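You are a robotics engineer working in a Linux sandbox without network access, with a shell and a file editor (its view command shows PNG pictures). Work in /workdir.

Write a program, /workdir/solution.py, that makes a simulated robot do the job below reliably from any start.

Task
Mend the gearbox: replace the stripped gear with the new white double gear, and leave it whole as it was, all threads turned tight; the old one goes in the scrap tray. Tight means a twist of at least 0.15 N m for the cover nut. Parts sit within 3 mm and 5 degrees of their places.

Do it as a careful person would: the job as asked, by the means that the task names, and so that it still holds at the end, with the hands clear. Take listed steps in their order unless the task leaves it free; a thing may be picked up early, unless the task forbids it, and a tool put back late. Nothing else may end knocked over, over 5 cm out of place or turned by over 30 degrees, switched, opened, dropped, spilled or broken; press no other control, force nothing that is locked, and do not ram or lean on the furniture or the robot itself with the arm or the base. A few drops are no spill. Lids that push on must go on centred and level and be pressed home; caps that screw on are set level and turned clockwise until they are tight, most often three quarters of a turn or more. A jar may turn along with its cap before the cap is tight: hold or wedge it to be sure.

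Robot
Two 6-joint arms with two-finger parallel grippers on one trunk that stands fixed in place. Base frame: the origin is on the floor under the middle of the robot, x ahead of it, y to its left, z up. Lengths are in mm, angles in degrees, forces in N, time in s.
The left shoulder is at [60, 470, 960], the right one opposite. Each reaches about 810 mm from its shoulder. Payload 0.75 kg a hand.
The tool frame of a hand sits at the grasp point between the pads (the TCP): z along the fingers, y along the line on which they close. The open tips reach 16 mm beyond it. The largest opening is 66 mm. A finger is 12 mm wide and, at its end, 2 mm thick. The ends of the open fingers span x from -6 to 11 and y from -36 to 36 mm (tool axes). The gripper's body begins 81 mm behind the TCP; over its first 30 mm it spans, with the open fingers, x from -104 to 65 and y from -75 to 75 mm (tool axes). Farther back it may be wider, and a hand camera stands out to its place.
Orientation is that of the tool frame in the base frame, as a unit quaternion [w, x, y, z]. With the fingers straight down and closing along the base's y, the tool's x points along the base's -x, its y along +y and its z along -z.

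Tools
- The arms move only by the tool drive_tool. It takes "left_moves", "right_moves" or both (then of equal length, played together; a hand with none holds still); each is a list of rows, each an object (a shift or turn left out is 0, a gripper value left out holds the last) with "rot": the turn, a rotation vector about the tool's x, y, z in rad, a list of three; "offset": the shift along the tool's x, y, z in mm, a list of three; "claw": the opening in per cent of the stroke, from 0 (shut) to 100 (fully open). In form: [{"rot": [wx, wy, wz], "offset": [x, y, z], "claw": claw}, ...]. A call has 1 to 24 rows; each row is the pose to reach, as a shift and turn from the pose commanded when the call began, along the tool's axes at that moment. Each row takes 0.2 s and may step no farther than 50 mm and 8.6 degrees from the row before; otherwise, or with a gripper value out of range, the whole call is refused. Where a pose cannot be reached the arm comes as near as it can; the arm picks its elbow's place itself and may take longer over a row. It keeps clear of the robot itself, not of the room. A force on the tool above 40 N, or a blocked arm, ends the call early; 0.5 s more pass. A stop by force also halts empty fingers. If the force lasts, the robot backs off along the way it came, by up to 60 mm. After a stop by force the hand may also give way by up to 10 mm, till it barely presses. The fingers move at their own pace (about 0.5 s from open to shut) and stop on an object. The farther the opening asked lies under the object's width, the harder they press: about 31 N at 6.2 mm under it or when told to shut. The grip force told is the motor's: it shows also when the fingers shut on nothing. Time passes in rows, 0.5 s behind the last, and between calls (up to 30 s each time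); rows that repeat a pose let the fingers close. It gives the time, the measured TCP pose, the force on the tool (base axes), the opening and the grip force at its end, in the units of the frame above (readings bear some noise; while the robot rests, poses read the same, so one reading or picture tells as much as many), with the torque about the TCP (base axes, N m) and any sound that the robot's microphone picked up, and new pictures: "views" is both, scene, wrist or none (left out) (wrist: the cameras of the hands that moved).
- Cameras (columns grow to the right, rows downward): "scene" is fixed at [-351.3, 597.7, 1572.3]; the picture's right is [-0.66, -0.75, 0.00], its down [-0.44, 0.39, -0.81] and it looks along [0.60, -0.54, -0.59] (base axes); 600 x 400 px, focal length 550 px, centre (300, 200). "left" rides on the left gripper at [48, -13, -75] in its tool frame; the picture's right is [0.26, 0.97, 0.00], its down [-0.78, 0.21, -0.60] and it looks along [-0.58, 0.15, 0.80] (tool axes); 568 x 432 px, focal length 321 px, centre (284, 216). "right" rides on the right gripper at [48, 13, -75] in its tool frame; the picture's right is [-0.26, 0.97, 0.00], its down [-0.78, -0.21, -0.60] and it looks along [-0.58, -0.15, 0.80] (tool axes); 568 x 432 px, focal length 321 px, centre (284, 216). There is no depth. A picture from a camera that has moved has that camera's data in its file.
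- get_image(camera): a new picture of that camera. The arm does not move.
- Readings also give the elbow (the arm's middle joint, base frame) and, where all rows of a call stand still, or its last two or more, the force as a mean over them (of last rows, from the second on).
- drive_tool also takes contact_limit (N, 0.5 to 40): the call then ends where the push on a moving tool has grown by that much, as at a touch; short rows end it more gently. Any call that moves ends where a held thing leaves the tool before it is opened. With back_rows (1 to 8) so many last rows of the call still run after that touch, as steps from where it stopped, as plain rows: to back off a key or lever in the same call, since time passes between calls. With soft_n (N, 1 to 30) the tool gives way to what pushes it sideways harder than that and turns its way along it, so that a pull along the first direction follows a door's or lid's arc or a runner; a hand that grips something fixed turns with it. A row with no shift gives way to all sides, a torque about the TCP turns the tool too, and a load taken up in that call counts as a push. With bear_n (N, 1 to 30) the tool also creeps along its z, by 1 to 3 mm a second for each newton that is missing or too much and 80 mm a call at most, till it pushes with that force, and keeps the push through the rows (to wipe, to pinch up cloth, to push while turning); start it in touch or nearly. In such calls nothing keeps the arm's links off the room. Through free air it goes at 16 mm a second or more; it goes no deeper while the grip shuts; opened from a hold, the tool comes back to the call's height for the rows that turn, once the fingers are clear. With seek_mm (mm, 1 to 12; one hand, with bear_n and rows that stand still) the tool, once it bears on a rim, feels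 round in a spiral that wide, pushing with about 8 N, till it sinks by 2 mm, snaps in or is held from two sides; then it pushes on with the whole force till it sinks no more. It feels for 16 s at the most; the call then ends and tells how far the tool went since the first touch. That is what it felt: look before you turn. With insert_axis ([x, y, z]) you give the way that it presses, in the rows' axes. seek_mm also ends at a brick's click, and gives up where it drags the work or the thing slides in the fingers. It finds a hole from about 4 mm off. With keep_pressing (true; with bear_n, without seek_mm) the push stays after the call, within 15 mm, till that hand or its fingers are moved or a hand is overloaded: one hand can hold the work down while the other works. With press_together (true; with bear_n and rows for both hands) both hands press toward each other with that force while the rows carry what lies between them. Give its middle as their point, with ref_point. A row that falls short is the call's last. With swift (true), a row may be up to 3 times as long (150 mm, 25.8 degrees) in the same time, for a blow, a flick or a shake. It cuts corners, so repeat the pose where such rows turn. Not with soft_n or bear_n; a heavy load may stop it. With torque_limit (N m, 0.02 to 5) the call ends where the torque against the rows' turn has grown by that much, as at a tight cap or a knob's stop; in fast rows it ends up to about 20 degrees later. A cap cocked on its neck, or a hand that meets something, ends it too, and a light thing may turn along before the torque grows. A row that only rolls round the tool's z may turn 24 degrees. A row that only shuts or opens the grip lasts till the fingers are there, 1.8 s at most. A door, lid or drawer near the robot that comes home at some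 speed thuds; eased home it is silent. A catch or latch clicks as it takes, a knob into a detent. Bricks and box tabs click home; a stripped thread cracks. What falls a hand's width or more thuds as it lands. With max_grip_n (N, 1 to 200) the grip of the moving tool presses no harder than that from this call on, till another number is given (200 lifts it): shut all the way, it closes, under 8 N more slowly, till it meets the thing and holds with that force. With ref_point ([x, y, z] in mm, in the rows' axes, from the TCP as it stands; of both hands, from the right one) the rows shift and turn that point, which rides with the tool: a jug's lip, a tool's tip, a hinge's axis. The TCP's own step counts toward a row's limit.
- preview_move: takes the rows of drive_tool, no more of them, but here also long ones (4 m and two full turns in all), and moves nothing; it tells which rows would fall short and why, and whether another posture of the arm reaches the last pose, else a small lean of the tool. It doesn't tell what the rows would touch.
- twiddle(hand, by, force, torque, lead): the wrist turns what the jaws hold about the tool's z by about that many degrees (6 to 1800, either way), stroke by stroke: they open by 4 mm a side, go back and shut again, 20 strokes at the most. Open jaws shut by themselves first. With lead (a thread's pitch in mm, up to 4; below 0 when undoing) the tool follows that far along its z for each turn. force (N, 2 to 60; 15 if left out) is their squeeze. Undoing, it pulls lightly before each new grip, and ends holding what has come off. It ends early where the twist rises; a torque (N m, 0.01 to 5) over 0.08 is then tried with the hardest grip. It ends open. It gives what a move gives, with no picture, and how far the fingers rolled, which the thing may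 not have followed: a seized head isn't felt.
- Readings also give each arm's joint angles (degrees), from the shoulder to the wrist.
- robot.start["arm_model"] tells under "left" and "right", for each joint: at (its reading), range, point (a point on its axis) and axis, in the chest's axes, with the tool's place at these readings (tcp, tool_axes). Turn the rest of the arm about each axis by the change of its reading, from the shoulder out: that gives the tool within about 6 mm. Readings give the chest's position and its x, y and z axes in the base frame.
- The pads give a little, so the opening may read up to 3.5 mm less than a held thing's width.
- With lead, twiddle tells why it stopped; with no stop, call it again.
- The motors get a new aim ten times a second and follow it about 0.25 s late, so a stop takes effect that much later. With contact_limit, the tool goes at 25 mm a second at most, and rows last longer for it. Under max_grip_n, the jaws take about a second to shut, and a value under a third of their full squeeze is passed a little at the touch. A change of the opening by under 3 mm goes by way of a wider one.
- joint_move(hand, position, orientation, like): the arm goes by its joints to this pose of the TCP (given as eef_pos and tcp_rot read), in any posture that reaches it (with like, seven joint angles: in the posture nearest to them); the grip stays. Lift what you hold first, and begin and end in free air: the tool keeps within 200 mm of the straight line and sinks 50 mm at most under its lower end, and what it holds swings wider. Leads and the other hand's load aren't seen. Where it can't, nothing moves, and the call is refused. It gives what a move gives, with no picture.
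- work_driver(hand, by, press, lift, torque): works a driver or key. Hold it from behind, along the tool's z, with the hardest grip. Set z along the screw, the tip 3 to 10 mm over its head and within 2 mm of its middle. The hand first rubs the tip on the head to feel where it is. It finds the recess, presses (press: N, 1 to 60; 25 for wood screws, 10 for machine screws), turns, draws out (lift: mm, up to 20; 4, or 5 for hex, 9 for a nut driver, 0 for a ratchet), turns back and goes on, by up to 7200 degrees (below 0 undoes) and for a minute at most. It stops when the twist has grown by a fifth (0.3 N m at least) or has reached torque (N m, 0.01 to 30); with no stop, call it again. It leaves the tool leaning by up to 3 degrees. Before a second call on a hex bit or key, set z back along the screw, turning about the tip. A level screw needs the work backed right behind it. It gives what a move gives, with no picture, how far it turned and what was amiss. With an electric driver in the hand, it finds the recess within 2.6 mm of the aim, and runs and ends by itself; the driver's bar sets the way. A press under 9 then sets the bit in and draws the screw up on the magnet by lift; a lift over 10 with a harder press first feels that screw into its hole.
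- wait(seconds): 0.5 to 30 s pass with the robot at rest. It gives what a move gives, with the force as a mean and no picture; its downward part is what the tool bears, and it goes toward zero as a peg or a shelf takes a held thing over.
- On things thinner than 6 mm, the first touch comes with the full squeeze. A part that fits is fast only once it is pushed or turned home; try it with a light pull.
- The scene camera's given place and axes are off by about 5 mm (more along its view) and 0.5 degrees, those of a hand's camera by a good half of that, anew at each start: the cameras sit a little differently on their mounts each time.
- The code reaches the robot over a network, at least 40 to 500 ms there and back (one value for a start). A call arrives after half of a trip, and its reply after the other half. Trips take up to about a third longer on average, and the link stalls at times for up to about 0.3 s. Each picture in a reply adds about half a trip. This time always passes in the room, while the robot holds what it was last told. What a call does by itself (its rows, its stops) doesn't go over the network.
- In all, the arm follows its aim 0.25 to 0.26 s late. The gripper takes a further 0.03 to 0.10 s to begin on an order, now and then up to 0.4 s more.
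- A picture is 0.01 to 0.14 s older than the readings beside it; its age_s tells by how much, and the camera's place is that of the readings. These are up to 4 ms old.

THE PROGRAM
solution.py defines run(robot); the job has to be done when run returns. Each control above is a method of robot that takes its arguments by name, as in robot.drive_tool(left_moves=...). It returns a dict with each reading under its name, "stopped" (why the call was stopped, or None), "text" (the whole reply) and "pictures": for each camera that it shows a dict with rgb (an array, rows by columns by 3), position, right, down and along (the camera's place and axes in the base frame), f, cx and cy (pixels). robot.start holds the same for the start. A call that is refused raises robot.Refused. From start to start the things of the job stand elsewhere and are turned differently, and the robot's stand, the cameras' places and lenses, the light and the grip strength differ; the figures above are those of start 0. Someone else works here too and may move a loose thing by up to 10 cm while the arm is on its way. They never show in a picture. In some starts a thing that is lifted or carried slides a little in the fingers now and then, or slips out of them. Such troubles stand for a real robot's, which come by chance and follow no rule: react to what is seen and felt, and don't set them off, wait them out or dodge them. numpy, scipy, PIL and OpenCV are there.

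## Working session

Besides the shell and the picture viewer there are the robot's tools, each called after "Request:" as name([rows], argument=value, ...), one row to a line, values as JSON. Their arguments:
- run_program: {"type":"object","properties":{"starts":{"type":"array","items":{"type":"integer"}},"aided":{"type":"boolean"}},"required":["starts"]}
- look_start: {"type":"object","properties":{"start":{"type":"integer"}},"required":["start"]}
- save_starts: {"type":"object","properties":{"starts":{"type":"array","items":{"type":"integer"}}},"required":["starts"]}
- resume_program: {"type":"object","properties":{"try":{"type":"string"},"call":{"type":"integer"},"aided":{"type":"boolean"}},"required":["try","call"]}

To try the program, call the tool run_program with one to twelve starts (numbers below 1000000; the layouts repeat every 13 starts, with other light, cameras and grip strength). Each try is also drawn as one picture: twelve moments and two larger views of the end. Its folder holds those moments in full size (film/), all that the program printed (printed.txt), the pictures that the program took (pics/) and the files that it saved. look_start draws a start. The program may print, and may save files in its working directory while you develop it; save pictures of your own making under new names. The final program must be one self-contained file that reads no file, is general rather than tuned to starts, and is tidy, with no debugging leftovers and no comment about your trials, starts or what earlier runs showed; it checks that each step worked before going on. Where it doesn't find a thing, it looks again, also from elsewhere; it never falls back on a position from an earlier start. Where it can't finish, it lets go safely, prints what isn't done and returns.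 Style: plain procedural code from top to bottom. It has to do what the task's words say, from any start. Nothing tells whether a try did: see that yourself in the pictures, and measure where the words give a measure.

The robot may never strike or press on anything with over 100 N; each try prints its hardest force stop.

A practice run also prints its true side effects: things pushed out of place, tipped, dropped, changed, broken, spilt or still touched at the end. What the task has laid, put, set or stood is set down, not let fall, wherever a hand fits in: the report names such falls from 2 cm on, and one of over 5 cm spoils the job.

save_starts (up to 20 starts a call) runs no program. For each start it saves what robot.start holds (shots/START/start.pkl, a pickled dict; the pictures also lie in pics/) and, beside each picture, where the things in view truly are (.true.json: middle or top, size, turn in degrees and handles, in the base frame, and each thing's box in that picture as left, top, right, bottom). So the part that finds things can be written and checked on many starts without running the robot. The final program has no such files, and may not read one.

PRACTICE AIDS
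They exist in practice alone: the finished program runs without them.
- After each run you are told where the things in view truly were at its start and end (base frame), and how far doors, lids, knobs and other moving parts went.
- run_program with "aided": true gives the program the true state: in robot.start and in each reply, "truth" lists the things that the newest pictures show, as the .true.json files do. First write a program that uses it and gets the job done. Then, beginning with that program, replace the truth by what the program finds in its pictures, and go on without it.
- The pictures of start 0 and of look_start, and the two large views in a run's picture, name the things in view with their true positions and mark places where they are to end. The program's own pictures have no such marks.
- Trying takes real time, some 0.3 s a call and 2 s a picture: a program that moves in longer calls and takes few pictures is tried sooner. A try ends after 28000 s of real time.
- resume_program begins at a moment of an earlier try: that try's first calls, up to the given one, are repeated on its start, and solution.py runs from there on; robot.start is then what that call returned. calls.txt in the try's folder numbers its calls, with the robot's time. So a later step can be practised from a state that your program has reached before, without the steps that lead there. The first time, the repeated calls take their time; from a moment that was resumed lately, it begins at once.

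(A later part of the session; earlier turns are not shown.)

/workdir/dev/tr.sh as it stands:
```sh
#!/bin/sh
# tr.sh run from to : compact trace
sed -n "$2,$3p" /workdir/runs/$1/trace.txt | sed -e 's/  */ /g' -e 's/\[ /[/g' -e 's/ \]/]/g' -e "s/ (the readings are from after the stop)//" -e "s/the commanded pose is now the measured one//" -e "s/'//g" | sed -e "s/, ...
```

Request:
run_program(starts=[14,18,13,15,16,20,22,24], aided=true)

```text
start 14: the program crashed; ended at 42 s after 33 calls; force stops 0; side effects: none; picture: runs/015_start14/film.png
truly, at the start (base frame, mm): gearbox frame middle [338.0, 27.0, 769.0], turned -68.0 degrees; pinion middle [321.0, 68.0, 772.0], turned -68.0 degrees; white double gear middle [353.0, -154.0, 737.0], turned -25.0 degrees; blue gear middle [350.0, -3.0, 789.0], turned -68.0 degrees; gearbox cover middle [338.0, 27.0, 806.0], turned -68.0 degrees; cover nut middle [309.0, 97.0, 817.0], turned -68.0 degrees; cover nut middle [366.0, -44.0, 817.0], turned -68.0 degrees; stripped gear middle [336.0, 33.0, 783.0], turned -68.0 degrees; scrap tray top [402.0, 241.0, 724.0], turned -83.0 degrees; scrap tray middle [402.0, 241.0, 734.0], turned -83.0 degrees; insulated screwdriver middle [494.0, -133.0, 726.0], turned 180.0 degrees; test probe middle [504.0, 240.0, 726.0], turned -90.0 degrees; printed wheel middle [522.0, 348.0, 760.0], turned to 0.0 degrees (shut 0.0, open 360.0); short link middle [539.0, -141.0, 728.0], turned -110.0 degrees; long link middle [547.0, 30.0, 728.0], turned -82.0 degrees
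truly, at the end (base frame, mm): gearbox frame middle [338.0, 27.0, 769.0], turned -68.0 degrees; pinion middle [321.0, 68.0, 772.0], turned -68.0 degrees; white double gear middle [353.0, -154.0, 737.0], turned -25.0 degrees; blue gear middle [350.0, -3.0, 789.0], turned -68.0 degrees; gearbox cover middle [338.0, 27.0, 806.0], turned -68.0 degrees; cover nut middle [309.0, 97.0, 817.0], turned -68.0 degrees; cover nut middle [366.0, -44.0, 817.0], turned -68.0 degrees; stripped gear middle [336.0, 33.0, 783.0], turned -68.0 degrees; scrap tray top [402.0, 241.0, 724.0], turned -83.0 degrees; insulated screwdriver middle [494.0, -133.0, 726.0], turned 180.0 degrees; long link middle [547.0, 30.0, 728.0], turned -82.0 degrees; scrap tray middle [402.0, 241.0, 734.0], turned -83.0 degrees; short link middle [539.0, -141.0, 728.0], turned -110.0 degrees; printed wheel middle [522.0, 348.0, 760.0], turned to 0.0 degrees (shut 0.0, open 360.0); speed knob middle [509.0, 482.0, 752.0], turned to 0.0 degrees (shut 0.0, open 270.0); motor test rig middle [522.0, 420.0, 751.0], turned -90.0 degrees
truly, parts that move: printed wheel turns from 0 (shut) to 360 (open) degrees: 0 at the start, 0 to 0 on the way, 0 at the end; speed knob turns from 0 (shut) to 270 (open) degrees: 0 at the start, 0 to 0 on the way, 0 at the end
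Traceback (most recent call last):
  File "solution.py", line 1412, in run
    set_up_arms(robot.start); survey()
                              ~~~~~~^^
  File "solution.py", line 814, in survey
    calibrate(hand)
    ~~~~~~~~~^^^^^^
  File "solution.py", line 1382, in calibrate
    _calibrate(hand); say('  calibrated', hand, np.degrees(STATE[hand]['lean']), STATE[hand]['offset'])
    ~~~~~~~~~~^^^^^^
  File "solution.py", line 786, in calibrate
    raise Failed(f"the {hand} hand's pictures of the gearbox do not agree")
<run_path>.Failed: the right hand's pictures of the gearbox do not agree

start 18: the program ran to its end; ended at 252 s after 301 calls; force stops 0; side effects: none; picture: runs/015_start18/film.png
truly, at the start (base frame, mm): gearbox frame middle [411.0, 13.0, 769.0], turned -109.0 degrees; pinion middle [425.0, 54.0, 772.0], turned -109.0 degrees; white double gear middle [399.0, -136.0, 737.0], turned -167.0 degrees; blue gear middle [400.0, -18.0, 789.0], turned -109.0 degrees; gearbox cover middle [411.0, 13.0, 806.0], turned -109.0 degrees; cover nut middle [435.0, 85.0, 817.0], turned -109.0 degrees; cover nut middle [386.0, -59.0, 817.0], turned -109.0 degrees; stripped gear middle [414.0, 18.0, 783.0], turned -109.0 degrees; scrap tray top [464.0, 198.0, 724.0], turned -92.0 degrees; scrap tray middle [464.0, 198.0, 734.0], turned -92.0 degrees; printed wheel middle [572.0, 298.0, 760.0], turned to 0.0 degrees (shut 0.0, open 360.0); insulated screwdriver middle [544.0, -183.0, 726.0], turned 180.0 degrees; test probe middle [554.0, 190.0, 726.0], turned -90.0 degrees; short link middle [589.0, -191.0, 728.0], turned -110.0 degrees; motor test rig middle [572.0, 370.0, 751.0], turned -90.0 degrees; long link middle [597.0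, -20.0, 728.0], turned -82.0 degrees
truly, at the end (base frame, mm): gearbox frame middle [411.0, 12.0, 769.0], turned -109.0 degrees; pinion middle [425.0, 54.0, 772.0], turned -109.0 degrees; white double gear middle [399.0, -136.0, 737.0], turned -167.0 degrees; blue gear middle [400.0, -18.0, 789.0], turned -109.0 degrees; gearbox cover middle [411.0, 12.0, 806.0], turned -109.0 degrees; cover nut middle [436.0, 84.0, 817.0], turned -164.0 degrees; cover nut middle [386.0, -59.0, 817.0], turned -156.0 degrees; stripped gear middle [414.0, 18.0, 783.0], turned -110.0 degrees; scrap tray top [464.0, 198.0, 724.0], turned -92.0 degrees; insulated screwdriver middle [544.0, -183.0, 726.0], turned 180.0 degrees; long link middle [597.0, -20.0, 728.0], turned -82.0 degrees; short link middle [589.0, -191.0, 728.0], turned -110.0 degrees; scrap tray middle [464.0, 198.0, 734.0], turned -92.0 degrees; red meter lead middle [640.0, 35.0, 726.0]; test probe middle [554.0, 190.0, 726.0], turned -90.0 degrees; circuit board middle [570.0, -340.0, 726.0], turned -85.0 degrees
truly, parts that move: printed wheel turns from 0 (shut) to 360 (open) degrees: 0 at the start, 0 to 0 on the way, 0 at the end; speed knob turns from 0 (shut) to 270 (open) degrees: 0 at the start, 0 to 0 on the way, 0 at the end

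start 13: the program ran to its end; ended at 691 s after 512 calls; force stops 0; side effects: none; picture: runs/015_start13/film.png
truly, at the start (base frame, mm): gearbox frame middle [447.0, 52.0, 769.0], turned -106.0 degrees; pinion middle [459.0, 95.0, 772.0], turned -106.0 degrees; white double gear middle [389.0, -131.0, 737.0], turned 9.0 degrees; blue gear middle [439.0, 22.0, 789.0], turned -106.0 degrees; gearbox cover middle [447.0, 52.0, 806.0], turned -106.0 degrees; cover nut middle [468.0, 125.0, 817.0], turned -106.0 degrees; cover nut middle [427.0, -21.0, 817.0], turned -106.0 degrees; stripped gear middle [450.0, 58.0, 783.0], turned -106.0 degrees; scrap tray top [472.0, 219.0, 724.0], turned -92.0 degrees; scrap tray middle [472.0, 219.0, 734.0], turned -92.0 degrees; test probe middle [604.0, 240.0, 726.0], turned -90.0 degrees; printed wheel middle [622.0, 348.0, 760.0], turned to 0.0 degrees (shut 0.0, open 360.0); insulated screwdriver middle [594.0, -133.0, 726.0], turned 180.0 degrees; motor test rig middle [622.0, 420.0, 751.0], turned -90.0 degrees; short link middle [639.0, -141.0, 728.0], turned -110.0 degrees; USB cable middle [712.0, 271.0, 735.0]
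truly, at the end (base frame, mm): gearbox frame middle [427.0, 54.0, 769.0], turned -97.0 degrees; pinion middle [433.0, 98.0, 772.0], turned -104.0 degrees; white double gear middle [428.0, 60.0, 783.0], turned -12.0 degrees; blue gear middle [423.0, 22.0, 789.0], turned -54.0 degrees; gearbox cover middle [428.0, 54.0, 806.0], turned -97.0 degrees; cover nut middle [437.0, 129.0, 817.0], turned 16.0 degrees; cover nut middle [418.0, -21.0, 817.0], turned -126.0 degrees; stripped gear middle [479.0, 219.0, 741.0], turned -85.0 degrees; scrap tray top [472.0, 219.0, 724.0], turned -92.0 degrees; scrap tray middle [472.0, 219.0, 734.0], turned -92.0 degrees; circuit board middle [620.0, -290.0, 726.0], turned -85.0 degrees
truly, parts that move: printed wheel turns from 0 (shut) to 360 (open) degrees: 0 at the start, 0 to 0 on the way, 0 at the end; direction switch turns from -25 (shut) to 25 (open) degrees: -0 at the start, -0 to -0 on the way, -0 at the end; speed knob turns from 0 (shut) to 270 (open) degrees: 0 at the start, 0 to 0 on the way, 0 at the end; space bar slides from 0 (shut) to 2 (open) mm: -0 at the start, -0 to -0 on the way, -0 at the end; test button slides from 0 (shut) to 2 (open) mm: -0 at the start, -0 to -0 on the way, -0 at the end; meter dial turns from 0 (shut) to 270 (open) degrees: 0 at the start, 0 to 0 on the way, 0 at the end; enter key slides from 0 (shut) to 2 (open) mm: -0 at the start, -0 to -0 on the way, -0 at the end

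start 15: the program ran to its end; ended at 990 s after 640 calls; force stops 0; side effects: none; picture: runs/015_start15/film.png
truly, at the start (base frame, mm): gearbox frame middle [440.0, 39.0, 769.0], turned -104.0 degrees; pinion middle [451.0, 82.0, 772.0], turned -104.0 degrees; white double gear middle [397.0, -133.0, 737.0], turned -80.0 degrees; blue gear middle [432.0, 8.0, 789.0], turned -104.0 degrees; gearbox cover middle [440.0, 39.0, 806.0], turned -104.0 degrees; cover nut middle [459.0, 113.0, 817.0], turned -104.0 degrees; cover nut middle [421.0, -34.0, 817.0], turned -104.0 degrees; stripped gear middle [442.0, 45.0, 783.0], turned -104.0 degrees; scrap tray top [490.0, 225.0, 724.0], turned -117.0 degrees; scrap tray middle [490.0, 225.0, 734.0], turned -117.0 degrees; insulated screwdriver middle [594.0, -133.0, 726.0], turned 180.0 degrees; short link middle [639.0, -141.0, 728.0], turned -110.0 degrees
truly, at the end (base frame, mm): gearbox frame middle [432.0, 33.0, 769.0], turned -105.0 degrees; pinion middle [443.0, 75.0, 772.0], turned -105.0 degrees; white double gear middle [433.0, 39.0, 783.0], turned -77.0 degrees; blue gear middle [424.0, 2.0, 789.0], turned -75.0 degrees; gearbox cover middle [432.0, 33.0, 806.0], turned -105.0 degrees; cover nut middle [451.0, 106.0, 817.0], turned 27.0 degrees; cover nut middle [412.0, -41.0, 817.0], turned -83.0 degrees; stripped gear middle [485.0, 224.0, 741.0], turned -84.0 degrees; scrap tray top [490.0, 225.0, 724.0], turned -117.0 degrees; scrap tray middle [490.0, 225.0, 734.0], turned -117.0 degrees; circuit board middle [620.0, -290.0, 726.0], turned -85.0 degrees
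truly, parts that move: speed knob turns from 0 (shut) to 270 (open) degrees: 0 at the start, 0 to 0 on the way, 0 at the end; printed wheel turns from 0 (shut) to 360 (open) degrees: 0 at the start, 0 to 0 on the way, 0 at the end; direction switch turns from -25 (shut) to 25 (open) degrees: -0 at the start, -0 to -0 on the way, -0 at the end; test button slides from 0 (shut) to 2 (open) mm: -0 at the start, -0 to -0 on the way, -0 at the end; meter dial turns from 0 (shut) to 270 (open) degrees: 0 at the start, 0 to 0 on the way, 0 at the end; enter key slides from 0 (shut) to 2 (open) mm: -0 at the start, -0 to -0 on the way, -0 at the end; space bar slides from 0 (shut) to 2 (open) mm: -0 at the start, -0 to -0 on the way, -0 at the end
Once more: the stripped gear does not stand in the tray
Once more: the white gear has moved
Once more: the fingers are not round the right nut

start 16: the program ran to its end; ended at 795 s after 556 calls; force stops 0; side effects: none; picture: runs/015_start16/film.png
truly, at the start (base frame, mm): gearbox frame middle [434.0, -48.0, 769.0], turned -88.0 degrees; pinion middle [432.0, -4.0, 772.0], turned -88.0 degrees; white double gear middle [311.0, -82.0, 737.0], turned -177.0 degrees; blue gear middle [435.0, -80.0, 789.0], turned -88.0 degrees; gearbox cover middle [434.0, -48.0, 806.0], turned -88.0 degrees; cover nut middle [431.0, 28.0, 817.0], turned -88.0 degrees; cover nut middle [436.0, -124.0, 817.0], turned -88.0 degrees; stripped gear middle [435.0, -42.0, 783.0], turned -88.0 degrees; scrap tray top [321.0, 159.0, 724.0], turned -89.0 degrees; insulated screwdriver middle [494.0, -233.0, 726.0], turned 180.0 degrees; short link middle [539.0, -241.0, 728.0], turned -110.0 degrees; scrap tray middle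 [321.0, 159.0, 734.0], turned -89.0 degrees; circuit board middle [520.0, -390.0, 726.0], turned -85.0 degrees; long link middle [547.0, -70.0, 728.0], turned -82.0 degrees; test probe middle [504.0, 140.0, 726.0], turned -90.0 degrees; red meter lead middle [590.0, -15.0, 726.0]
truly, at the end (base frame, mm): gearbox frame middle [403.0, -24.0, 769.0], turned -86.0 degrees; pinion middle [400.0, 20.0, 772.0], turned -141.0 degrees; white double gear middle [403.0, -18.0, 783.0], turned 160.0 degrees; blue gear middle [406.0, -56.0, 789.0], turned -144.0 degrees; gearbox cover middle [404.0, -23.0, 806.0], turned -86.0 degrees; cover nut middle [398.0, 52.0, 817.0], turned 20.0 degrees; cover nut middle [409.0, -100.0, 817.0], turned -45.0 degrees; stripped gear middle [321.0, 140.0, 741.0], turned -88.0 degrees; scrap tray top [322.0, 159.0, 724.0], turned -89.0 degrees; speed knob middle [509.0, 382.0, 752.0], turned to 0.0 degrees (shut 0.0, open 270.0); scrap tray middle [322.0, 159.0, 734.0], turned -89.0 degrees; motor test rig middle [522.0, 320.0, 751.0], turned -90.0 degrees; circuit board middle [520.0, -390.0, 726.0], turned -85.0 degrees; printed wheel middle [522.0, 248.0, 760.0], turned to 0.0 degrees (shut 0.0, open 360.0); motor return lead middle [548.0, 484.0, 726.0]; insulated screwdriver middle [494.0, -233.0, 726.0], turned 180.0 degrees
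truly, parts that move: printed wheel turns from 0 (shut) to 360 (open) degrees: 0 at the start, 0 to 0 on the way, 0 at the end; speed knob turns from 0 (shut) to 270 (open) degrees: 0 at the start, 0 to 0 on the way, 0 at the end; space bar slides from 0 (shut) to 2 (open) mm: -0 at the start, -0 to -0 on the way, -0 at the end; direction switch turns from -25 (shut) to 25 (open) degrees: -0 at the start, -0 to -0 on the way, -0 at the end
Once more: the blue gear was not where it had been
Once more: the cover slipped out of the hand

start 20: the program ran to its end; ended at 452 s after 257 calls; force stops 0; side effects: none; picture: runs/015_start20/film.png
truly, at the start (base frame, mm): gearbox frame middle [465.0, -133.0, 769.0], turned -129.0 degrees; pinion middle [492.0, -99.0, 772.0], turned -129.0 degrees; white double gear middle [325.0, -222.0, 737.0], turned -180.0 degrees; blue gear middle [444.0, -158.0, 789.0], turned -129.0 degrees; gearbox cover middle [465.0, -133.0, 806.0], turned -129.0 degrees; cover nut middle [513.0, -74.0, 817.0], turned -129.0 degrees; cover nut middle [416.0, -192.0, 817.0], turned -129.0 degrees; stripped gear middle [469.0, -129.0, 783.0], turned -129.0 degrees; scrap tray top [583.0, 58.0, 724.0], turned -158.0 degrees; insulated screwdriver middle [432.0, -337.0, 726.0], turned 135.0 degrees; short link middle [458.0, -375.0, 728.0], turned -155.0 degrees; scrap tray middle [583.0, 58.0, 734.0], turned -158.0 degrees; circuit board middle [339.0, -467.0, 726.0], turned -130.0 degrees; long link middle [585.0, -260.0, 728.0], turned -127.0 degrees; red meter lead middle [654.0, -251.0, 726.0]; cross screwdriver middle [389.0, -573.0, 735.0], turned -131.0 degrees
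truly, at the end (base frame, mm): gearbox frame middle [435.0, -169.0, 769.0], turned -114.0 degrees; pinion middle [454.0, -129.0, 772.0], turned -115.0 degrees; white double gear middle [325.0, -222.0, 737.0], turned -180.0 degrees; blue gear middle [477.0, -447.0, 732.0], turned -149.0 degrees; gearbox cover middle [335.0, -372.0, 724.0], turned -134.0 degrees; cover nut middle [340.0, -132.0, 727.0], turned 15.0 degrees; cover nut middle [310.0, -311.0, 727.0], turned -4.0 degrees; stripped gear middle [439.0, -164.0, 783.0], turned -115.0 degrees; scrap tray top [583.0, 58.0, 724.0], turned -158.0 degrees; circuit board middle [339.0, -467.0, 726.0], turned -130.0 degrees; insulated screwdriver middle [432.0, -337.0, 726.0], turned 135.0 degrees; scrap tray middle [583.0, 58.0, 734.0], turned -158.0 degrees; short link middle [458.0, -375.0, 728.0], turned -155.0 degrees; cross screwdriver middle [389.0, -573.0, 735.0], turned -131.0 degrees; long link middle [585.0, -260.0, 728.0], turned -127.0 degrees; pen middle [389.0, -643.0, 725.0], turned -123.0 degrees
truly, parts that move: enter key slides from 0 (shut) to 2 (open) mm: -0 at the start, -0 to -0 on the way, -0 at the end; printed wheel turns from 0 (shut) to 360 (open) degrees: 0 at the start, 0 to 0 on the way, 0 at the end
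Once more: the stripped gear slipped out of the hand
Once more: the stripped gear was not where it had been
Once more: the stripped gear was not where it had been
Once more: the stripped gear was not where it had been
Stopped: the stripped gear was not where it had been

start 22: the program ran to its end; ended at 404 s after 302 calls; force stops 0; side effects: gb stripped is still touched; gb stripped does not stay where it was left; picture: runs/015_start22/film.png
truly, at the start (base frame, mm): gearbox frame middle [391.0, 83.0, 769.0], turned -85.0 degrees; pinion middle [387.0, 127.0, 772.0], turned -85.0 degrees; white double gear middle [502.0, -66.0, 737.0], turned 22.0 degrees; blue gear middle [393.0, 51.0, 789.0], turned -85.0 degrees; gearbox cover middle [391.0, 83.0, 806.0], turned -85.0 degrees; cover nut middle [385.0, 159.0, 817.0], turned -85.0 degrees; cover nut middle [397.0, 7.0, 817.0], turned -85.0 degrees; stripped gear middle [391.0, 89.0, 783.0], turned -85.0 degrees; scrap tray top [518.0, 169.0, 724.0], turned 176.0 degrees; scrap tray middle [518.0, 169.0, 734.0], turned 176.0 degrees; insulated screwdriver middle [594.0, -133.0, 726.0], turned 180.0 degrees; test probe middle [604.0, 240.0, 726.0], turned -90.0 degrees; printed wheel middle [622.0, 348.0, 760.0], turned to 0.0 degrees (shut 0.0, open 360.0); short link middle [639.0, -141.0, 728.0], turned -110.0 degrees; long link middle [647.0, 30.0, 728.0], turned -82.0 degrees; circuit board middle [620.0, -290.0, 726.0], turned -85.0 degrees
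truly, at the end (base frame, mm): gearbox frame middle [371.0, 117.0, 769.0], turned -77.0 degrees; pinion middle [361.0, 160.0, 772.0], turned -77.0 degrees; white double gear middle [502.0, -66.0, 737.0], turned 22.0 degrees; blue gear middle [440.0, 252.0, 732.0], turned -58.0 degrees; cover nut middle [424.0, 300.0, 727.0], turned 33.0 degrees; stripped gear middle [560.0, 172.0, 897.0], turned -78.0 degrees; scrap tray top [518.0, 169.0, 724.0], turned 176.0 degrees; scrap tray middle [518.0, 169.0, 734.0], turned 176.0 degrees; test probe middle [604.0, 240.0, 726.0], turned -90.0 degrees; long link middle [647.0, 30.0, 728.0], turned -82.0 degrees; red meter lead middle [690.0, 85.0, 726.0]; USB cable middle [712.0, 271.0, 735.0]; meter dial middle [790.0, 254.0, 755.0], turned to 0.0 degrees (shut 0.0, open 270.0); multimeter middle [808.0, 256.0, 741.0], turned -86.0 degrees; insulated screwdriver middle [594.0, -133.0, 726.0], turned 180.0 degrees; red supply wire middle [825.0, 329.0, 770.0]
truly, parts that move: printed wheel turns from 0 (shut) to 360 (open) degrees: 0 at the start, 0 to 0 on the way, 0 at the end; speed knob turns from 0 (shut) to 270 (open) degrees: 0 at the start, 0 to 0 on the way, 0 at the end; direction switch turns from -25 (shut) to 25 (open) degrees: -0 at the start, -0 to -0 on the way, -0 at the end; test button slides from 0 (shut) to 2 (open) mm: -0 at the start, -0 to -0 on the way, -0 at the end; meter dial turns from 0 (shut) to 270 (open) degrees: 0 at the start, 0 to 0 on the way, 0 at the end
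Once more: the tray is nowhere to be seen
Once more: the tray is nowhere to be seen
Once more: the tray is nowhere to be seen
Once more: the tray is nowhere to be seen
Stopped: the tray is nowhere to be seen

start 24: the program ran to its end; ended at 93 s after 76 calls; force stops 0; side effects: none; picture: runs/015_start24/film.png
truly, at the start (base frame, mm): gearbox frame middle [439.0, -57.0, 769.0], turned -121.0 degrees; pinion middle [462.0, -19.0, 772.0], turned -121.0 degrees; white double gear middle [574.0, -123.0, 737.0], turned 71.0 degrees; blue gear middle [423.0, -84.0, 789.0], turned -121.0 degrees; gearbox cover middle [439.0, -57.0, 806.0], turned -121.0 degrees; cover nut middle [478.0, 9.0, 817.0], turned -121.0 degrees; cover nut middle [401.0, -122.0, 817.0], turned -121.0 degrees; stripped gear middle [443.0, -52.0, 783.0], turned -121.0 degrees; scrap tray top [591.0, 72.0, 724.0], turned -144.0 degrees; insulated screwdriver middle [468.0, -301.0, 726.0], turned 135.0 degrees; short link middle [493.0, -339.0, 728.0], turned -155.0 degrees; circuit board middle [375.0, -431.0, 726.0], turned -130.0 degrees; long link middle [620.0, -224.0, 728.0], turned -127.0 degrees; cross screwdriver middle [424.0, -537.0, 735.0], turned -131.0 degrees; red meter lead middle [689.0, -216.0, 726.0]; enter key middle [656.0, -466.0, 739.0], slid to -0.0 (shut 0.0, open 2.0)
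truly, at the end (base frame, mm): gearbox frame middle [439.0, -57.0, 769.0], turned -121.0 degrees; pinion middle [462.0, -19.0, 772.0], turned -121.0 degrees; white double gear middle [574.0, -123.0, 737.0], turned 71.0 degrees; blue gear middle [423.0, -84.0, 789.0], turned -121.0 degrees; gearbox cover middle [439.0, -57.0, 806.0], turned -121.0 degrees; cover nut middle [478.0, 9.0, 817.0], turned -121.0 degrees; cover nut middle [401.0, -122.0, 817.0], turned -121.0 degrees; stripped gear middle [443.0, -52.0, 783.0], turned -121.0 degrees; scrap tray top [591.0, 72.0, 724.0], turned -144.0 degrees; insulated screwdriver middle [468.0, -301.0, 726.0], turned 135.0 degrees; scrap tray middle [591.0, 72.0, 734.0], turned -144.0 degrees; long link middle [620.0, -224.0, 728.0], turned -127.0 degrees; short link middle [493.0, -339.0, 728.0], turned -155.0 degrees; red meter lead middle [689.0, -216.0, 726.0]; test probe middle [738.0, -45.0, 726.0], turned -135.0 degrees; circuit board middle [375.0, -431.0, 726.0], turned -130.0 degrees
truly, parts that move: enter key slides from 0 (shut) to 2 (open) mm: -0 at the start, -0 to -0 on the way, -0 at the end; printed wheel turns from 0 (shut) to 360 (open) degrees: 0 at the start, 0 to 0 on the way, 0 at the end
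Once more: the gearbox was not where it had been
Once more: the gearbox was not where it had been
Once more: the gearbox was not where it had been
Once more: the gearbox was not where it had been
Stopped: the gearbox was not where it had been
```

```bash
cd /workdir
grep -E "PROBE|FAST|PULL" runs/015_start18/trace.txt | sed -e 's/PROBE //' -e 's/ \[\]//' | awk 'NR<=104' | cut -c1-120
```

```text
undo 0 roll -2.6 cmd -0.2 tq -0.04 Fz 14.2 nut -108.0 817.0 box -109.0 w 21.1
undo 1 roll -5.5 cmd -0.3 tq -0.05 Fz 9.6 nut -108.0 817.0 box -109.0 w 20.9
undo 2 roll -8.4 cmd -0.4 tq -0.01 Fz 12.6 nut -107.0 817.0 box -109.0 w 20.9
undo 3 roll -11.7 cmd -0.2 tq -0.02 Fz 14.7 nut -107.0 817.0 box -109.0 w 20.5
undo 4 roll -14.4 cmd -0.4 tq -0.06 Fz 12.0 nut -106.0 817.0 box -109.0 w 20.5
undo 5 roll -17.3 cmd -0.7 tq -0.11 Fz 14.3 nut -105.0 817.0 box -109.0 w 20.5
undo 6 roll -20.4 cmd -0.4 tq -0.09 Fz 10.7 nut -102.0 817.0 box -109.0 w 20.5
undo 7 roll -23.4 cmd -0.6 tq -0.05 Fz 13.4 nut -100.0 817.0 box -109.0 w 20.5
undo 8 roll -26.4 cmd -0.3 tq -0.06 Fz 12.5 nut -97.0 817.0 box -109.0 w 20.5
undo 9 roll -29.3 cmd -0.3 tq -0.04 Fz 8.5 nut -94.0 817.0 box -109.0 w 20.5
do 0 roll -27.4 cmd 0.6 tq 0.05 Fz 8.7 nut -96.0 817.0 box -109.0 w 20.5
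do 1 roll -24.3 cmd 0.6 tq 0.06 Fz 9.4 nut -99.0 817.0 box -109.0 w 20.5
do 2 roll -21.2 cmd 0.4 tq 0.11 Fz 8.9 nut -103.0 817.0 box -109.0 w 20.5
do 3 roll -18.5 cmd 0.7 tq 0.09 Fz 8.9 nut -105.0 817.0 box -109.0 w 20.5
do 4 roll -15.5 cmd 0.6 tq 0.1 Fz 8.3 nut -108.0 817.0 box -109.0 w 20.5
do 5 roll -12.5 cmd 0.7 tq 0.08 Fz 7.7 nut -111.0 817.0 box -109.0 w 20.5
do 6 roll -9.5 cmd 0.7 tq 0.12 Fz 8.0 nut -114.0 817.0 box -109.0 w 20.5
do 7 roll -6.6 cmd 0.8 tq 0.12 Fz 7.8 nut -116.0 817.0 box -109.0 w 20.5
do 8 roll -3.8 cmd 0.9 tq 0.18 Fz 8.5 nut -118.0 817.0 box -109.0 w 20.5
do 9 roll -0.8 cmd 0.8 tq 0.15 Fz 8.1 nut -120.0 817.0 box -109.0 w 20.5
do 10 roll 2.0 cmd 1.2 tq 0.22 Fz 8.6 nut -122.0 817.0 box -109.0 w 20.5
do 11 roll 5.3 cmd 0.9 tq 0.21 Fz 9.4 nut -124.0 817.0 box -109.0 w 20.5
do 12 roll 7.9 cmd 1.1 tq 0.22 Fz 7.9 nut -125.0 817.0 box -109.0 w 20.7
do 13 roll 11.2 cmd 0.9 tq 0.17 Fz 7.2 nut -126.0 817.0 box -109.0 w 20.9
do 14 roll 14.5 cmd 0.5 tq 0.18 Fz 6.0 nut -126.0 817.0 box -109.0 w 20.9
do 15 roll 17.4 cmd 0.6 tq 0.15 Fz 6.6 nut -126.0 817.0 box -109.0 w 21.1
do 16 roll 20.8 cmd 0.4 tq 0.09 Fz 10.9 nut -126.0 817.0 box -109.0 w 21.1
do 17 roll 24.0 cmd 0.2 tq 0.06 Fz 11.6 nut -126.0 817.0 box -109.0 w 20.9
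do 18 roll 26.9 cmd 0.2 tq 0.1 Fz 11.2 nut -126.0 817.0 box -109.0 w 20.7
do 19 roll 29.5 cmd 0.7 tq 0.08 Fz 5.1 nut -127.0 817.0 box -109.0 w 20.5
do 20 roll 32.6 cmd 0.6 tq 0.16 Fz 5.9 nut -128.0 817.0 box -109.0 w 20.5
do 21 roll 35.7 cmd 0.5 tq 0.12 Fz 6.3 nut -130.0 817.0 box -109.0 w 20.5
FAST stopped in row 2 (left hand): the torque grew by the amount asked; the commanded pose is now the measured one
after 0 roll -57.8 cmd 0.6 tq -0.11 Fz 1.1 nut -127.0 817.0 box -109.0 w 20.5
PULL None
after 0 roll -14.1 cmd 2.0 tq 0.17 Fz 8.5 nut -129.0 817.0 box -109.0 w 20.9
hard 0 roll 2.2 cmd 1.7 tq 0.1 Fz 14.7 nut -129.0 817.0 box -109.0 w 20.5
hard 1 roll 5.6 cmd 2.4 tq 0.19 Fz 13.3 nut -129.0 817.0 box -109.0 w 20.5
hard 2 roll 9.6 cmd 2.3 tq 0.3 Fz 13.6 nut -132.0 817.0 box -109.0 w 20.5
hard 3 roll 13.9 cmd 2.0 tq 0.17 Fz 12.8 nut -136.0 817.0 box -109.0 w 20.5
hard 4 roll 17.6 cmd 2.3 tq 0.23 Fz 14.5 nut -140.0 817.0 box -109.0 w 20.5
hard 5 roll 21.5 cmd 2.4 tq 0.21 Fz 13.7 nut -143.0 817.0 box -109.0 w 20.5
hard 6 roll 25.8 cmd 2.1 tq 0.22 Fz 19.6 nut -147.0 817.0 box -109.0 w 20.5
hard 7 roll 29.5 cmd 2.4 tq 0.29 Fz 15.9 nut -151.0 817.0 box -109.0 w 20.5
hard 8 roll 33.7 cmd 2.2 tq 0.3 Fz 13.8 nut -153.0 817.0 box -109.0 w 20.5
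hard 9 roll 37.5 cmd 2.5 tq 0.31 Fz 19.2 nut -156.0 817.0 box -109.0 w 20.5
hard 10 roll 41.4 cmd 2.5 tq 0.35 Fz 20.0 nut -160.0 817.0 box -109.0 w 20.5
hard 11 roll 44.8 cmd 3.2 tq 0.45 Fz 21.4 nut -162.0 817.0 box -109.0 w 20.5
hard 12 roll 49.2 cmd 2.9 tq 0.39 Fz 20.5 nut -163.0 817.0 box -109.0 w 20.9
hard 13 roll 53.3 cmd 2.6 tq 0.3 Fz 17.6 nut -164.0 817.0 box -109.0 w 20.9
undo 0 roll -2.5 cmd -0.4 tq -0.07 Fz 11.4 nut -108.0 817.0 box -109.0 w 20.5
undo 1 roll -5.2 cmd -0.6 tq -0.07 Fz 15.6 nut -106.0 817.0 box -109.0 w 20.5
undo 2 roll -8.3 cmd -0.5 tq -0.04 Fz 15.3 nut -103.0 817.0 box -109.0 w 20.5
undo 3 roll -11.3 cmd -0.5 tq -0.06 Fz 16.3 nut -100.0 817.0 box -109.0 w 20.5
undo 4 roll -14.1 cmd -0.7 tq -0.04 Fz 16.7 nut -98.0 817.0 box -109.0 w 20.5
undo 5 roll -17.3 cmd -0.5 tq -0.04 Fz 15.8 nut -95.0 817.0 box -109.0 w 20.5
undo 6 roll -20.2 cmd -0.6 tq -0.02 Fz 15.7 nut -92.0 817.0 box -109.0 w 20.5
undo 7 roll -23.3 cmd -0.5 tq -0.05 Fz 16.0 nut -89.0 817.0 box -109.0 w 20.5
undo 8 roll -26.4 cmd -0.3 tq -0.06 Fz 15.7 nut -86.0 817.0 box -109.0 w 20.5
undo 9 roll -29.2 cmd -0.5 tq -0.07 Fz 17.2 nut -83.0 817.0 box -109.0 w 20.5
do 0 roll -27.1 cmd 0.5 tq 0.06 Fz 14.5 nut -85.0 817.0 box -109.0 w 20.5
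do 1 roll -24.2 cmd 0.5 tq 0.0 Fz 14.0 nut -88.0 817.0 box -109.0 w 20.5
do 2 roll -20.9 cmd 0.2 tq 0.04 Fz 16.2 nut -91.0 817.0 box -109.0 w 20.5
do 3 roll -18.3 cmd 0.6 tq 0.07 Fz 11.2 nut -94.0 817.0 box -109.0 w 20.5
do 4 roll -15.0 cmd 0.3 tq 0.09 Fz 10.9 nut -97.0 817.0 box -109.0 w 20.5
do 5 roll -12.2 cmd 0.5 tq 0.08 Fz 13.5 nut -99.0 817.0 box -109.0 w 20.5
do 6 roll -9.1 cmd 0.3 tq 0.06 Fz 10.3 nut -102.0 817.0 box -109.0 w 20.5
do 7 roll -6.1 cmd 0.4 tq 0.07 Fz 13.7 nut -105.0 817.0 box -109.0 w 20.5
do 8 roll -3.3 cmd 0.5 tq 0.09 Fz 10.4 nut -108.0 817.0 box -109.0 w 20.5
do 9 roll -0.2 cmd 0.5 tq 0.05 Fz 13.2 nut -111.0 817.0 box -109.0 w 20.5
do 10 roll 2.4 cmd 0.8 tq 0.11 Fz 10.4 nut -113.0 817.0 box -109.0 w 20.5
do 11 roll 5.5 cmd 0.8 tq 0.09 Fz 14.8 nut -115.0 817.0 box -109.0 w 20.5
do 12 roll 8.3 cmd 1.0 tq 0.18 Fz 10.9 nut -118.0 817.0 box -109.0 w 20.5
do 13 roll 11.7 cmd 0.6 tq 0.16 Fz 12.7 nut -120.0 817.0 box -109.0 w 20.5
do 14 roll 14.5 cmd 0.8 tq 0.18 Fz 9.7 nut -122.0 817.0 box -109.0 w 20.5
do 15 roll 17.1 cmd 1.2 tq 0.22 Fz 8.9 nut -124.0 817.0 box -109.0 w 20.5
do 16 roll 20.1 cmd 1.2 tq 0.23 Fz 8.4 nut -125.0 817.0 box -109.0 w 20.7
do 17 roll 23.6 cmd 0.7 tq 0.18 Fz 10.3 nut -126.0 817.0 box -109.0 w 20.9
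do 18 roll 26.5 cmd 0.8 tq 0.19 Fz 7.7 nut -126.0 817.0 box -109.0 w 20.9
do 19 roll 29.6 cmd 0.7 tq 0.16 Fz 10.4 nut -126.0 817.0 box -109.0 w 21.1
do 20 roll 32.6 cmd 0.7 tq 0.13 Fz 7.0 nut -126.0 817.0 box -109.0 w 21.1
do 21 roll 35.8 cmd 0.4 tq 0.05 Fz 14.2 nut -126.0 817.0 box -109.0 w 20.9
FAST stopped in row 3 (right hand): the torque grew by the amount asked; the commanded pose is now the measured one
after 0 roll -49.0 cmd 0.5 tq -0.1 Fz -0.5 nut -122.0 817.0 box -109.0 w 20.5
PULL None
after 0 roll -5.2 cmd 1.7 tq 0.16 Fz 9.4 nut -128.0 817.0 box -109.0 w 20.9
hard 0 roll 2.6 cmd 1.4 tq 0.11 Fz 14.6 nut -128.0 817.0 box -109.0 w 21.1
hard 1 roll 6.5 cmd 1.5 tq 0.06 Fz 13.2 nut -128.0 817.0 box -109.0 w 20.9
hard 2 roll 10.7 cmd 1.4 tq 0.05 Fz 12.0 nut -128.0 817.0 box -109.0 w 20.5
hard 3 roll 14.5 cmd 1.5 tq 0.1 Fz 12.3 nut -129.0 817.0 box -109.0 w 20.5
hard 4 roll 18.4 cmd 1.5 tq 0.14 Fz 14.2 nut -132.0 817.0 box -109.0 w 20.5
hard 5 roll 22.5 cmd 1.5 tq 0.17 Fz 14.4 nut -135.0 817.0 box -109.0 w 20.5
hard 6 roll 26.3 cmd 1.7 tq 0.23 Fz 14.8 nut -137.0 817.0 box -109.0 w 20.3
hard 7 roll 29.8 cmd 2.2 tq 0.25 Fz 17.6 nut -141.0 817.0 box -109.0 w 20.3
hard 8 roll 34.0 cmd 1.9 tq 0.25 Fz 16.0 nut -144.0 817.0 box -109.0 w 20.3
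hard 9 roll 37.7 cmd 2.2 tq 0.27 Fz 15.5 nut -146.0 817.0 box -109.0 w 20.5
hard 10 roll 41.8 cmd 2.1 tq 0.25 Fz 12.7 nut -149.0 817.0 box -109.0 w 20.5
hard 11 roll 46.1 cmd 1.9 tq 0.3 Fz 18.0 nut -153.0 817.0 box -109.0 w 20.5
hard 12 roll 49.8 cmd 2.1 tq 0.34 Fz 19.2 nut -155.0 817.0 box -109.0 w 20.5
hard 13 roll 53.6 cmd 2.4 tq 0.35 Fz 18.7 nut -155.0 817.0 box -109.0 w 20.7
```

```bash
cd /workdir; dev/tr.sh 015_start14 8 60 220; echo; dev/tr.sh 015_start24 8 48 200
```

```text
 12 t=18 r travel<calibrate [336. 3. 926.8] off [2. -0. 8.8] F [1.7, 2.7, 3.1] 0.0 w 65.9 0.1 roll 0.2 
 14 t=21 r travel<search [317.5 -24.6 963.6] off [1.9 0.3 -9.4] F [6.7, 10.1, 1.2] 0.0 w 65.9 0.0 roll 0.1 
 #16 gearbox [338.2 13.9 769.] -68.6 [ge 0.26, ge 0.65] T(338 27 769 y-68 t0) 
 17 t=24 r travel<calibrate [337. 13.2 908.5] off [1. 0.2 9.8] F [2.2, 1.9, 2.3] -0.02 w 65.9 0.0 roll -0.2 
 19 t=27 r travel<search [315. -24.4 961.7] off [0.5 1.5 -10.3] F [6.3, 10.0, 1.9] 0.01 w 65.9 0.1 roll -0.2 
 #21 gearbox [338.2 13.9 769.] -68.6 [ge 0.25, ge 0.65] T(338 27 769 y-68 t0) 
 22 t=30 r travel<calibrate [332.8 6.6 932.8] off [-0.4 2. 9.5] F [1.7, 2.1, 2.6] 0.04 w 65.9 0.0 roll 0.0 
 24 t=33 r travel<search [315.9 -27.3 962.4] off [0.1 0.4 -9.9] F [4.3, 9.7, 1.1] -0.04 w 65.9 0.0 roll -0.3 
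 #26 gearbox [338.1 13.9 769.] -68.6 [ge 0.26, ge 0.65] T(338 27 769 y-68 t0) 
 27 t=36 r travel<calibrate [327.7 -6.8 969.7] off [0.8 -0.9 9.1] F [1.1, 2.2, 2.9] 0.0 w 65.9 0.1 roll -0.2 
 #28 calibrate gearbox d [0. -0. 0.] tilt [-1.8 1.] in tool [1.3 1.9 208.3] slack 0.0 [ge 0.26, ge 0.59] T(338 27 769 y-68 t0) 
 29 t=38 r travel<calibrate [338.2 12.8 898.9] off [2.9 1.5 9.2] F [0.6, 2.4, 1.8] 0.01 w 65.9 0.1 roll 0.1 
 31 t=41 r travel<search [313.7 -28. 961.7] off [1.2 -0.8 -10.9] F [6.4, 11.5, 1.6] 0.02 w 65.9 0.0 roll 0.2 
 #33 gearbox [338.1 13.9 769.] -68.6 [ge 0.26, ge 0.65] T(338 27 769 y-68 t0) 

 12 t=16 r travel<calibrate [441.3 -64.1 923.1] off [2. 0.3 6.3] F [1.2, 0.0, 2.5] -0.01 w 65.9 0.0 roll 0.1 
 #13 calibrate gearbox d [-0. 0. -0.] tilt [-0.6 -0.3] in tool [10.2 5.1 158.9] slack 0.0 [ge 0.16, ge 0.66] T(439 -57 769 y-121 t0) 
 14 t=18 r travel<calibrate [448. -56.1 886.2] off [2.5 -0.3 5.8] F [1.0, 1.6, 2.2] -0.02 w 65.9 0.0 roll 0.3 
 16 t=20 r travel<search [416. -88.5 959.4] off [1.7 -0.4 -14.] F [7.7, 7.6, 1.6] -0.01 w 65.9 0.2 roll 0.3 
 #17 gearbox [438.4 -56. 764.5] -119.5 [ge 0.18, ge 0.14] T(439 -57 769 y-121 t0) 
 18 t=22 r travel<calibrate [434.2 -62.7 928.4] off [3.7 -0.4 6.] F [1.4, 2.1, 2.5] -0.04 w 65.9 0.0 roll 0.1 
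 20 t=24 r travel<search [406. -89.3 961.] off [2.1 0. -10.3] F [6.6, 6.2, 1.3] 0.02 w 65.9 0.0 roll 0.2 
 #21 gearbox [438.1 -56. 764.2] -119.5 [ge 0.16, ge 0.14] T(439 -57 769 y-121 t0) 
 22 t=26 r travel<calibrate [421.6 -72.7 963.2] off [0.7 -0.1 7.] F [1.3, 0.9, 1.5] -0.01 w 65.9 0.0 roll 0.2 
 #23 calibrate gearbox d [-0. 0. -0.] tilt [-0.1 0.2] in tool [-1.2 -1.7 199.9] slack 0.0 [ge 0.16, ge 0.63] T(439 -57 769 y-121 t0) 
 calibrated right [0.6 -0.3 0.] [-1.2 -0.3 0.5]
 24 t=31 r travel<retire [270.1 -399. 997.9] off [0.6 0.5 5.1] F [1.6, 0.2, 2.9] -0.05 w 65.9 0.0 roll 18.6 
 25 t=34 l travel<calibrate [413.5 -21.4 918.6] off [0.3 -0.3 10.1] F [1.2, -1.4, 1.7] 0.02 w 65.9 0.0 roll -0.0 
 #26 calibrate gearbox d [0. 0. -0.] tilt [-0.4 0.9] in tool [12.8 0.1 159.9] slack 0.0 [ge 0.23, ge 0.63] T(439 -57 769 y-121 t0) 
 27 t=36 l travel<calibrate [424.1 -40. 881.8] off [-0.4 -2.8 9.6] F [0.7, -2.1, 3.0] 0.0 w 65.9 0.1 roll 0.9 
 #28 calibrate gearbox d [0. 0. -0.] tilt [-0.1 0.] in tool [20.9 5.4 117.8] slack 0.0 [ge 0.19, ge 0.62] T(439 -57 769 y-121 t0) 
 calibrated left [1. -0.2 0.] [-2.7 -1.5 1.]
 #28 white gear [572.3 -115.3 721.2] -3.9 [wh 0.48, wh 0.29] T(574 -123 737 y71 t0) 
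 #28 tray [598.7 76.1 716.] 36.7 [tr 0.86] T(591 72 734 y-144 t0) 
===== remove left nut
 29 t=43 l travel<retire [270.9 401.8 993.7] off [0.4 -0.4 3.5] F [0.5, -1.3, 2.7] 0.05 w 65.9 0.1 roll -16.1 
 30 t=47 r travel<come_down [441.8 -53.5 876.9] off [2.8 0.4 7.] F [2.3, 2.1, 2.0] -0.02 w 65.9 0.0 roll -11.6 
 #31 gearbox [438.2 -57.2 764.6] -119.6 [ge 0.62] T(439 -57 769 y-121 t0) 
 32 t=48 r lower<come_down [440.8 -54.3 841.5] off [3.8 0.7 6.9] F [1.6, 1.9, 2.2] -0.01 w 65.9 0.1 roll -12.7 
 #33 gearbox [438.8 -57.5 764.3] -119.4 [ge 0.54, ge 0.54] T(439 -57 769 y-121 t0) 
 34 t=49 r lower<come_down [439.6 -55.3 818.6] off [3. 0.3 6.2] F [2.1, 1.2, 1.5] -0.01 w 65.9 0.0 roll -12.7 
 35 t=50 r relax<come_down [438.2 -54.9 816.8] off [-0.5 -1.7 -8.3] F [6.4, 5.4, -0.1] 0.0 w 65.9 0.1 roll -13.1 
 37 t=52 r lift<expect [438.3 -54. 846.4] off [-2.5 -3.1 -22.3] F [-0.2, 0.4, -3.5] -0.03 w 65.9 0.1 roll -13.1 
 38 t=54 r travel<search [404.6 -89.6 958.8] off [-0.3 1.8 -12.1] F [6.9, 8.5, 0.8] -0.02 w 65.9 0.1 roll -0.3 
 #39 gearbox [437.2 -55.8 765.2] -119.5 [ge 0.17, ge 0.15] T(439 -57 769 y-121 t0) 
!!!!! Once more: the gearbox was not where it had been []
 40 t=56 r travel<come_down [440.9 -54.3 893.5] off [1.8 0.7 6.2] F [0.8, 1.4, 3.0] -0.02 w 65.9 0.1 roll -12.0 
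 #41 gearbox [438.4 -57. 763.9] -119.5 [ge 0.63] T(439 -57 769 y-121 t0) 
 42 t=58 r lower<come_down [441.3 -54.5 841.2] off [3.2 0.5 6.5] F [0.9, 0.9, 2.6] 0.0 w 65.9 0.1 roll -12.7 
 #43 gearbox [438.7 -57.3 764.3] -119.4 [ge 0.53, ge 0.53] T(439 -57 769 y-121 t0) 
 44 t=59 r lower<come_down [440.6 -55.3 819.3] off [3.5 -0.1 6.5] F [1.6, 1.2, 2.3] 0.0 w 65.9 0.1 roll -13.0 
 45 t=60 r relax<come_down [440.1 -55.8 819.2] off [0.9 -2.9 -6.3] F [-5.2, -5.1, -1.4] 0.02 w 65.9 0.2 roll -13.0 
 47 t=62 r lift<expect [440.5 -55.3 848.5] off [-1. -5. -22.3] F [0.1, 0.8, -2.3] -0.02 w 65.9 0.1 roll -13.0 
 48 t=64 r travel<search [405.1 -90.8 958.5] off [0.8 0.2 -12.1] F [6.9, 7.3, 1.1] 0.03 w 65.9 0.0 roll -0.1 
 #49 gearbox [437.4 -56. 765.] -119.5 [ge 0.18, ge 0.15] T(439 -57 769 y-121 t0) 
!!!!! Once more: the gearbox was not where it had been []
```

```bash
cd /workdir; grep -n "probe<\|press<\|new_grip" runs/015_start18/trace.txt | sed -e 's/  */ /g' -e 's/\[ /[/g' | awk 'NR<=3 || (NR>3 && NR<62 && NR%4==0) ' | cut -c1-170; echo; for s in 13 15 16; do grep -n -A0 "=====" runs/015_start$s/trace.txt | tr '\n' ' ' | sed 's/===== //g'; echo; done
```

```text
28: 28 t=37 l new_grip<run [437.6 79.8 832.3] off [-1.5 0.5 -5.5] F [1.7, -2.0, -0.6] -0.03 w 32.9 0.0 roll 0.5 
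29: #29 new_grip left nut d [-0.4 0.7 -0.5] tilt [0. 0.] in tool [-0.1 1.7 22.1] slack 0.0 ['le 0.84'] T(435 85 817 y-109 t0) B(411 13 769 y-109 t0)
33: 32 t=40 l press<run [439.1 80.6 832.5] off [2.4 -2.6 16.2] F [-3.9, 5.1, 12.5] 0.0 w 21.1 24.0 roll 0.2 
34: 33 t=42 l probe<run [439.4 80.6 832. ] off [2.7 -2.6 15.7] F [-0.8, 0.8, 14.2] -0.04 w 21.1 24.0 roll -2.6 
42: 41 t=46 l probe<run [440.3 80.2 830.5] off [3.6 -3. 14.2] F [-1.2, 0.7, 12.0] -0.06 w 20.5 24.0 roll -14.4 
50: 49 t=52 l probe<run [440.6 80.5 829.5] off [3.9 -2.7 13.2] F [3.4, -2.1, 12.5] -0.06 w 20.5 23.7 roll -26.4 
58: 57 t=56 l probe<run [440.5 80.3 829.4] off [3.8 -2.9 13.1] F [-1.7, 1.2, 8.9] 0.11 w 20.5 24.2 roll -21.2 
66: 65 t=62 l probe<run [440.2 80. 829.3] off [3.5 -3.2 13. ] F [-2.8, 3.3, 8.0] 0.12 w 20.5 24.2 roll -9.5 
74: 73 t=66 l probe<run [440. 79.5 829. ] off [3.3 -3.7 12.7] F [-3.9, 1.4, 8.6] 0.22 w 20.5 24.1 roll 2.0 
82: 81 t=72 l probe<run [439.5 79.3 828.1] off [2.8 -3.9 11.8] F [-4.6, 5.1, 6.0] 0.18 w 20.9 24.4 roll 14.5 
90: 89 t=77 l probe<run [439.4 78.7 827.3] off [2.7 -4.5 11. ] F [2.4, -3.9, 11.2] 0.1 w 20.7 24.2 roll 26.9 
99: 98 t=83 l new_grip<run [439.1 81.6 827.5] off [-0.5 1.3 -4.6] F [3.0, -3.5, 1.1] 0.01 w 32.6 0.1 roll 0.7 
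112:109 t=94 l probe<run [439.5 81.4 832.8] off [0. 0. -0.1] F [1.8, -0.6, 1.1] -0.11 w 20.5 24.1 roll -57.8 
120:116 t=104 l probe<run [439.5 80.7 830.1] off [3.1 -3.8 14.1] F [-0.8, 0.1, 8.5] 0.17 w 20.9 24.1 roll -14.1 
132:127 t=116 l probe<run [439.7 80.3 827.2] off [6. -6.1 25.4] F [-5.4, 7.0, 14.7] 0.1 w 20.5 23.6 roll 2.2 
140:135 t=120 l probe<run [440. 79.2 827.4] off [6.3 -7.2 25.6] F [-2.5, 2.1, 14.5] 0.23 w 20.5 24.0 roll 17.6 
148:143 t=126 l probe<run [439.2 79.4 827.1] off [5.5 -7. 25.3] F [-5.7, 4.7, 13.8] 0.3 w 20.5 23.8 roll 33.7 
156:151 t=131 l probe<run [439. 80.2 827.1] off [5.3 -6.2 25.3] F [-3.7, 3.0, 20.5] 0.39 w 20.9 23.7 roll 49.2 

21:remove left nut -- 108:remove right nut -- 190:remove cover -- 210:remove blue gear -- 229:scrap stripped gear -- 255:refit white gear -- 295:refit blue gear -- 328:refit cover -- 360:refit right nut -- 456:refit left nut -- 558:slide_back 
27:remove left nut -- 98:remove right nut -- 173:remove cover -- 198:remove blue gear -- 219:scrap stripped gear -- 253:refit white gear -- 291:refit blue gear -- 327:refit cover -- 361:refit right nut -- 593:refit left nut -- 680:slide_back 
21:remove left nut -- 123:remove right nut -- 202:remove cover -- 221:remove blue gear -- 240:scrap stripped gear -- 264:refit white gear -- 296:refit blue gear -- 337:refit cover -- 390:refit right nut -- 471:refit left nut -- 599:slide_back 
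```

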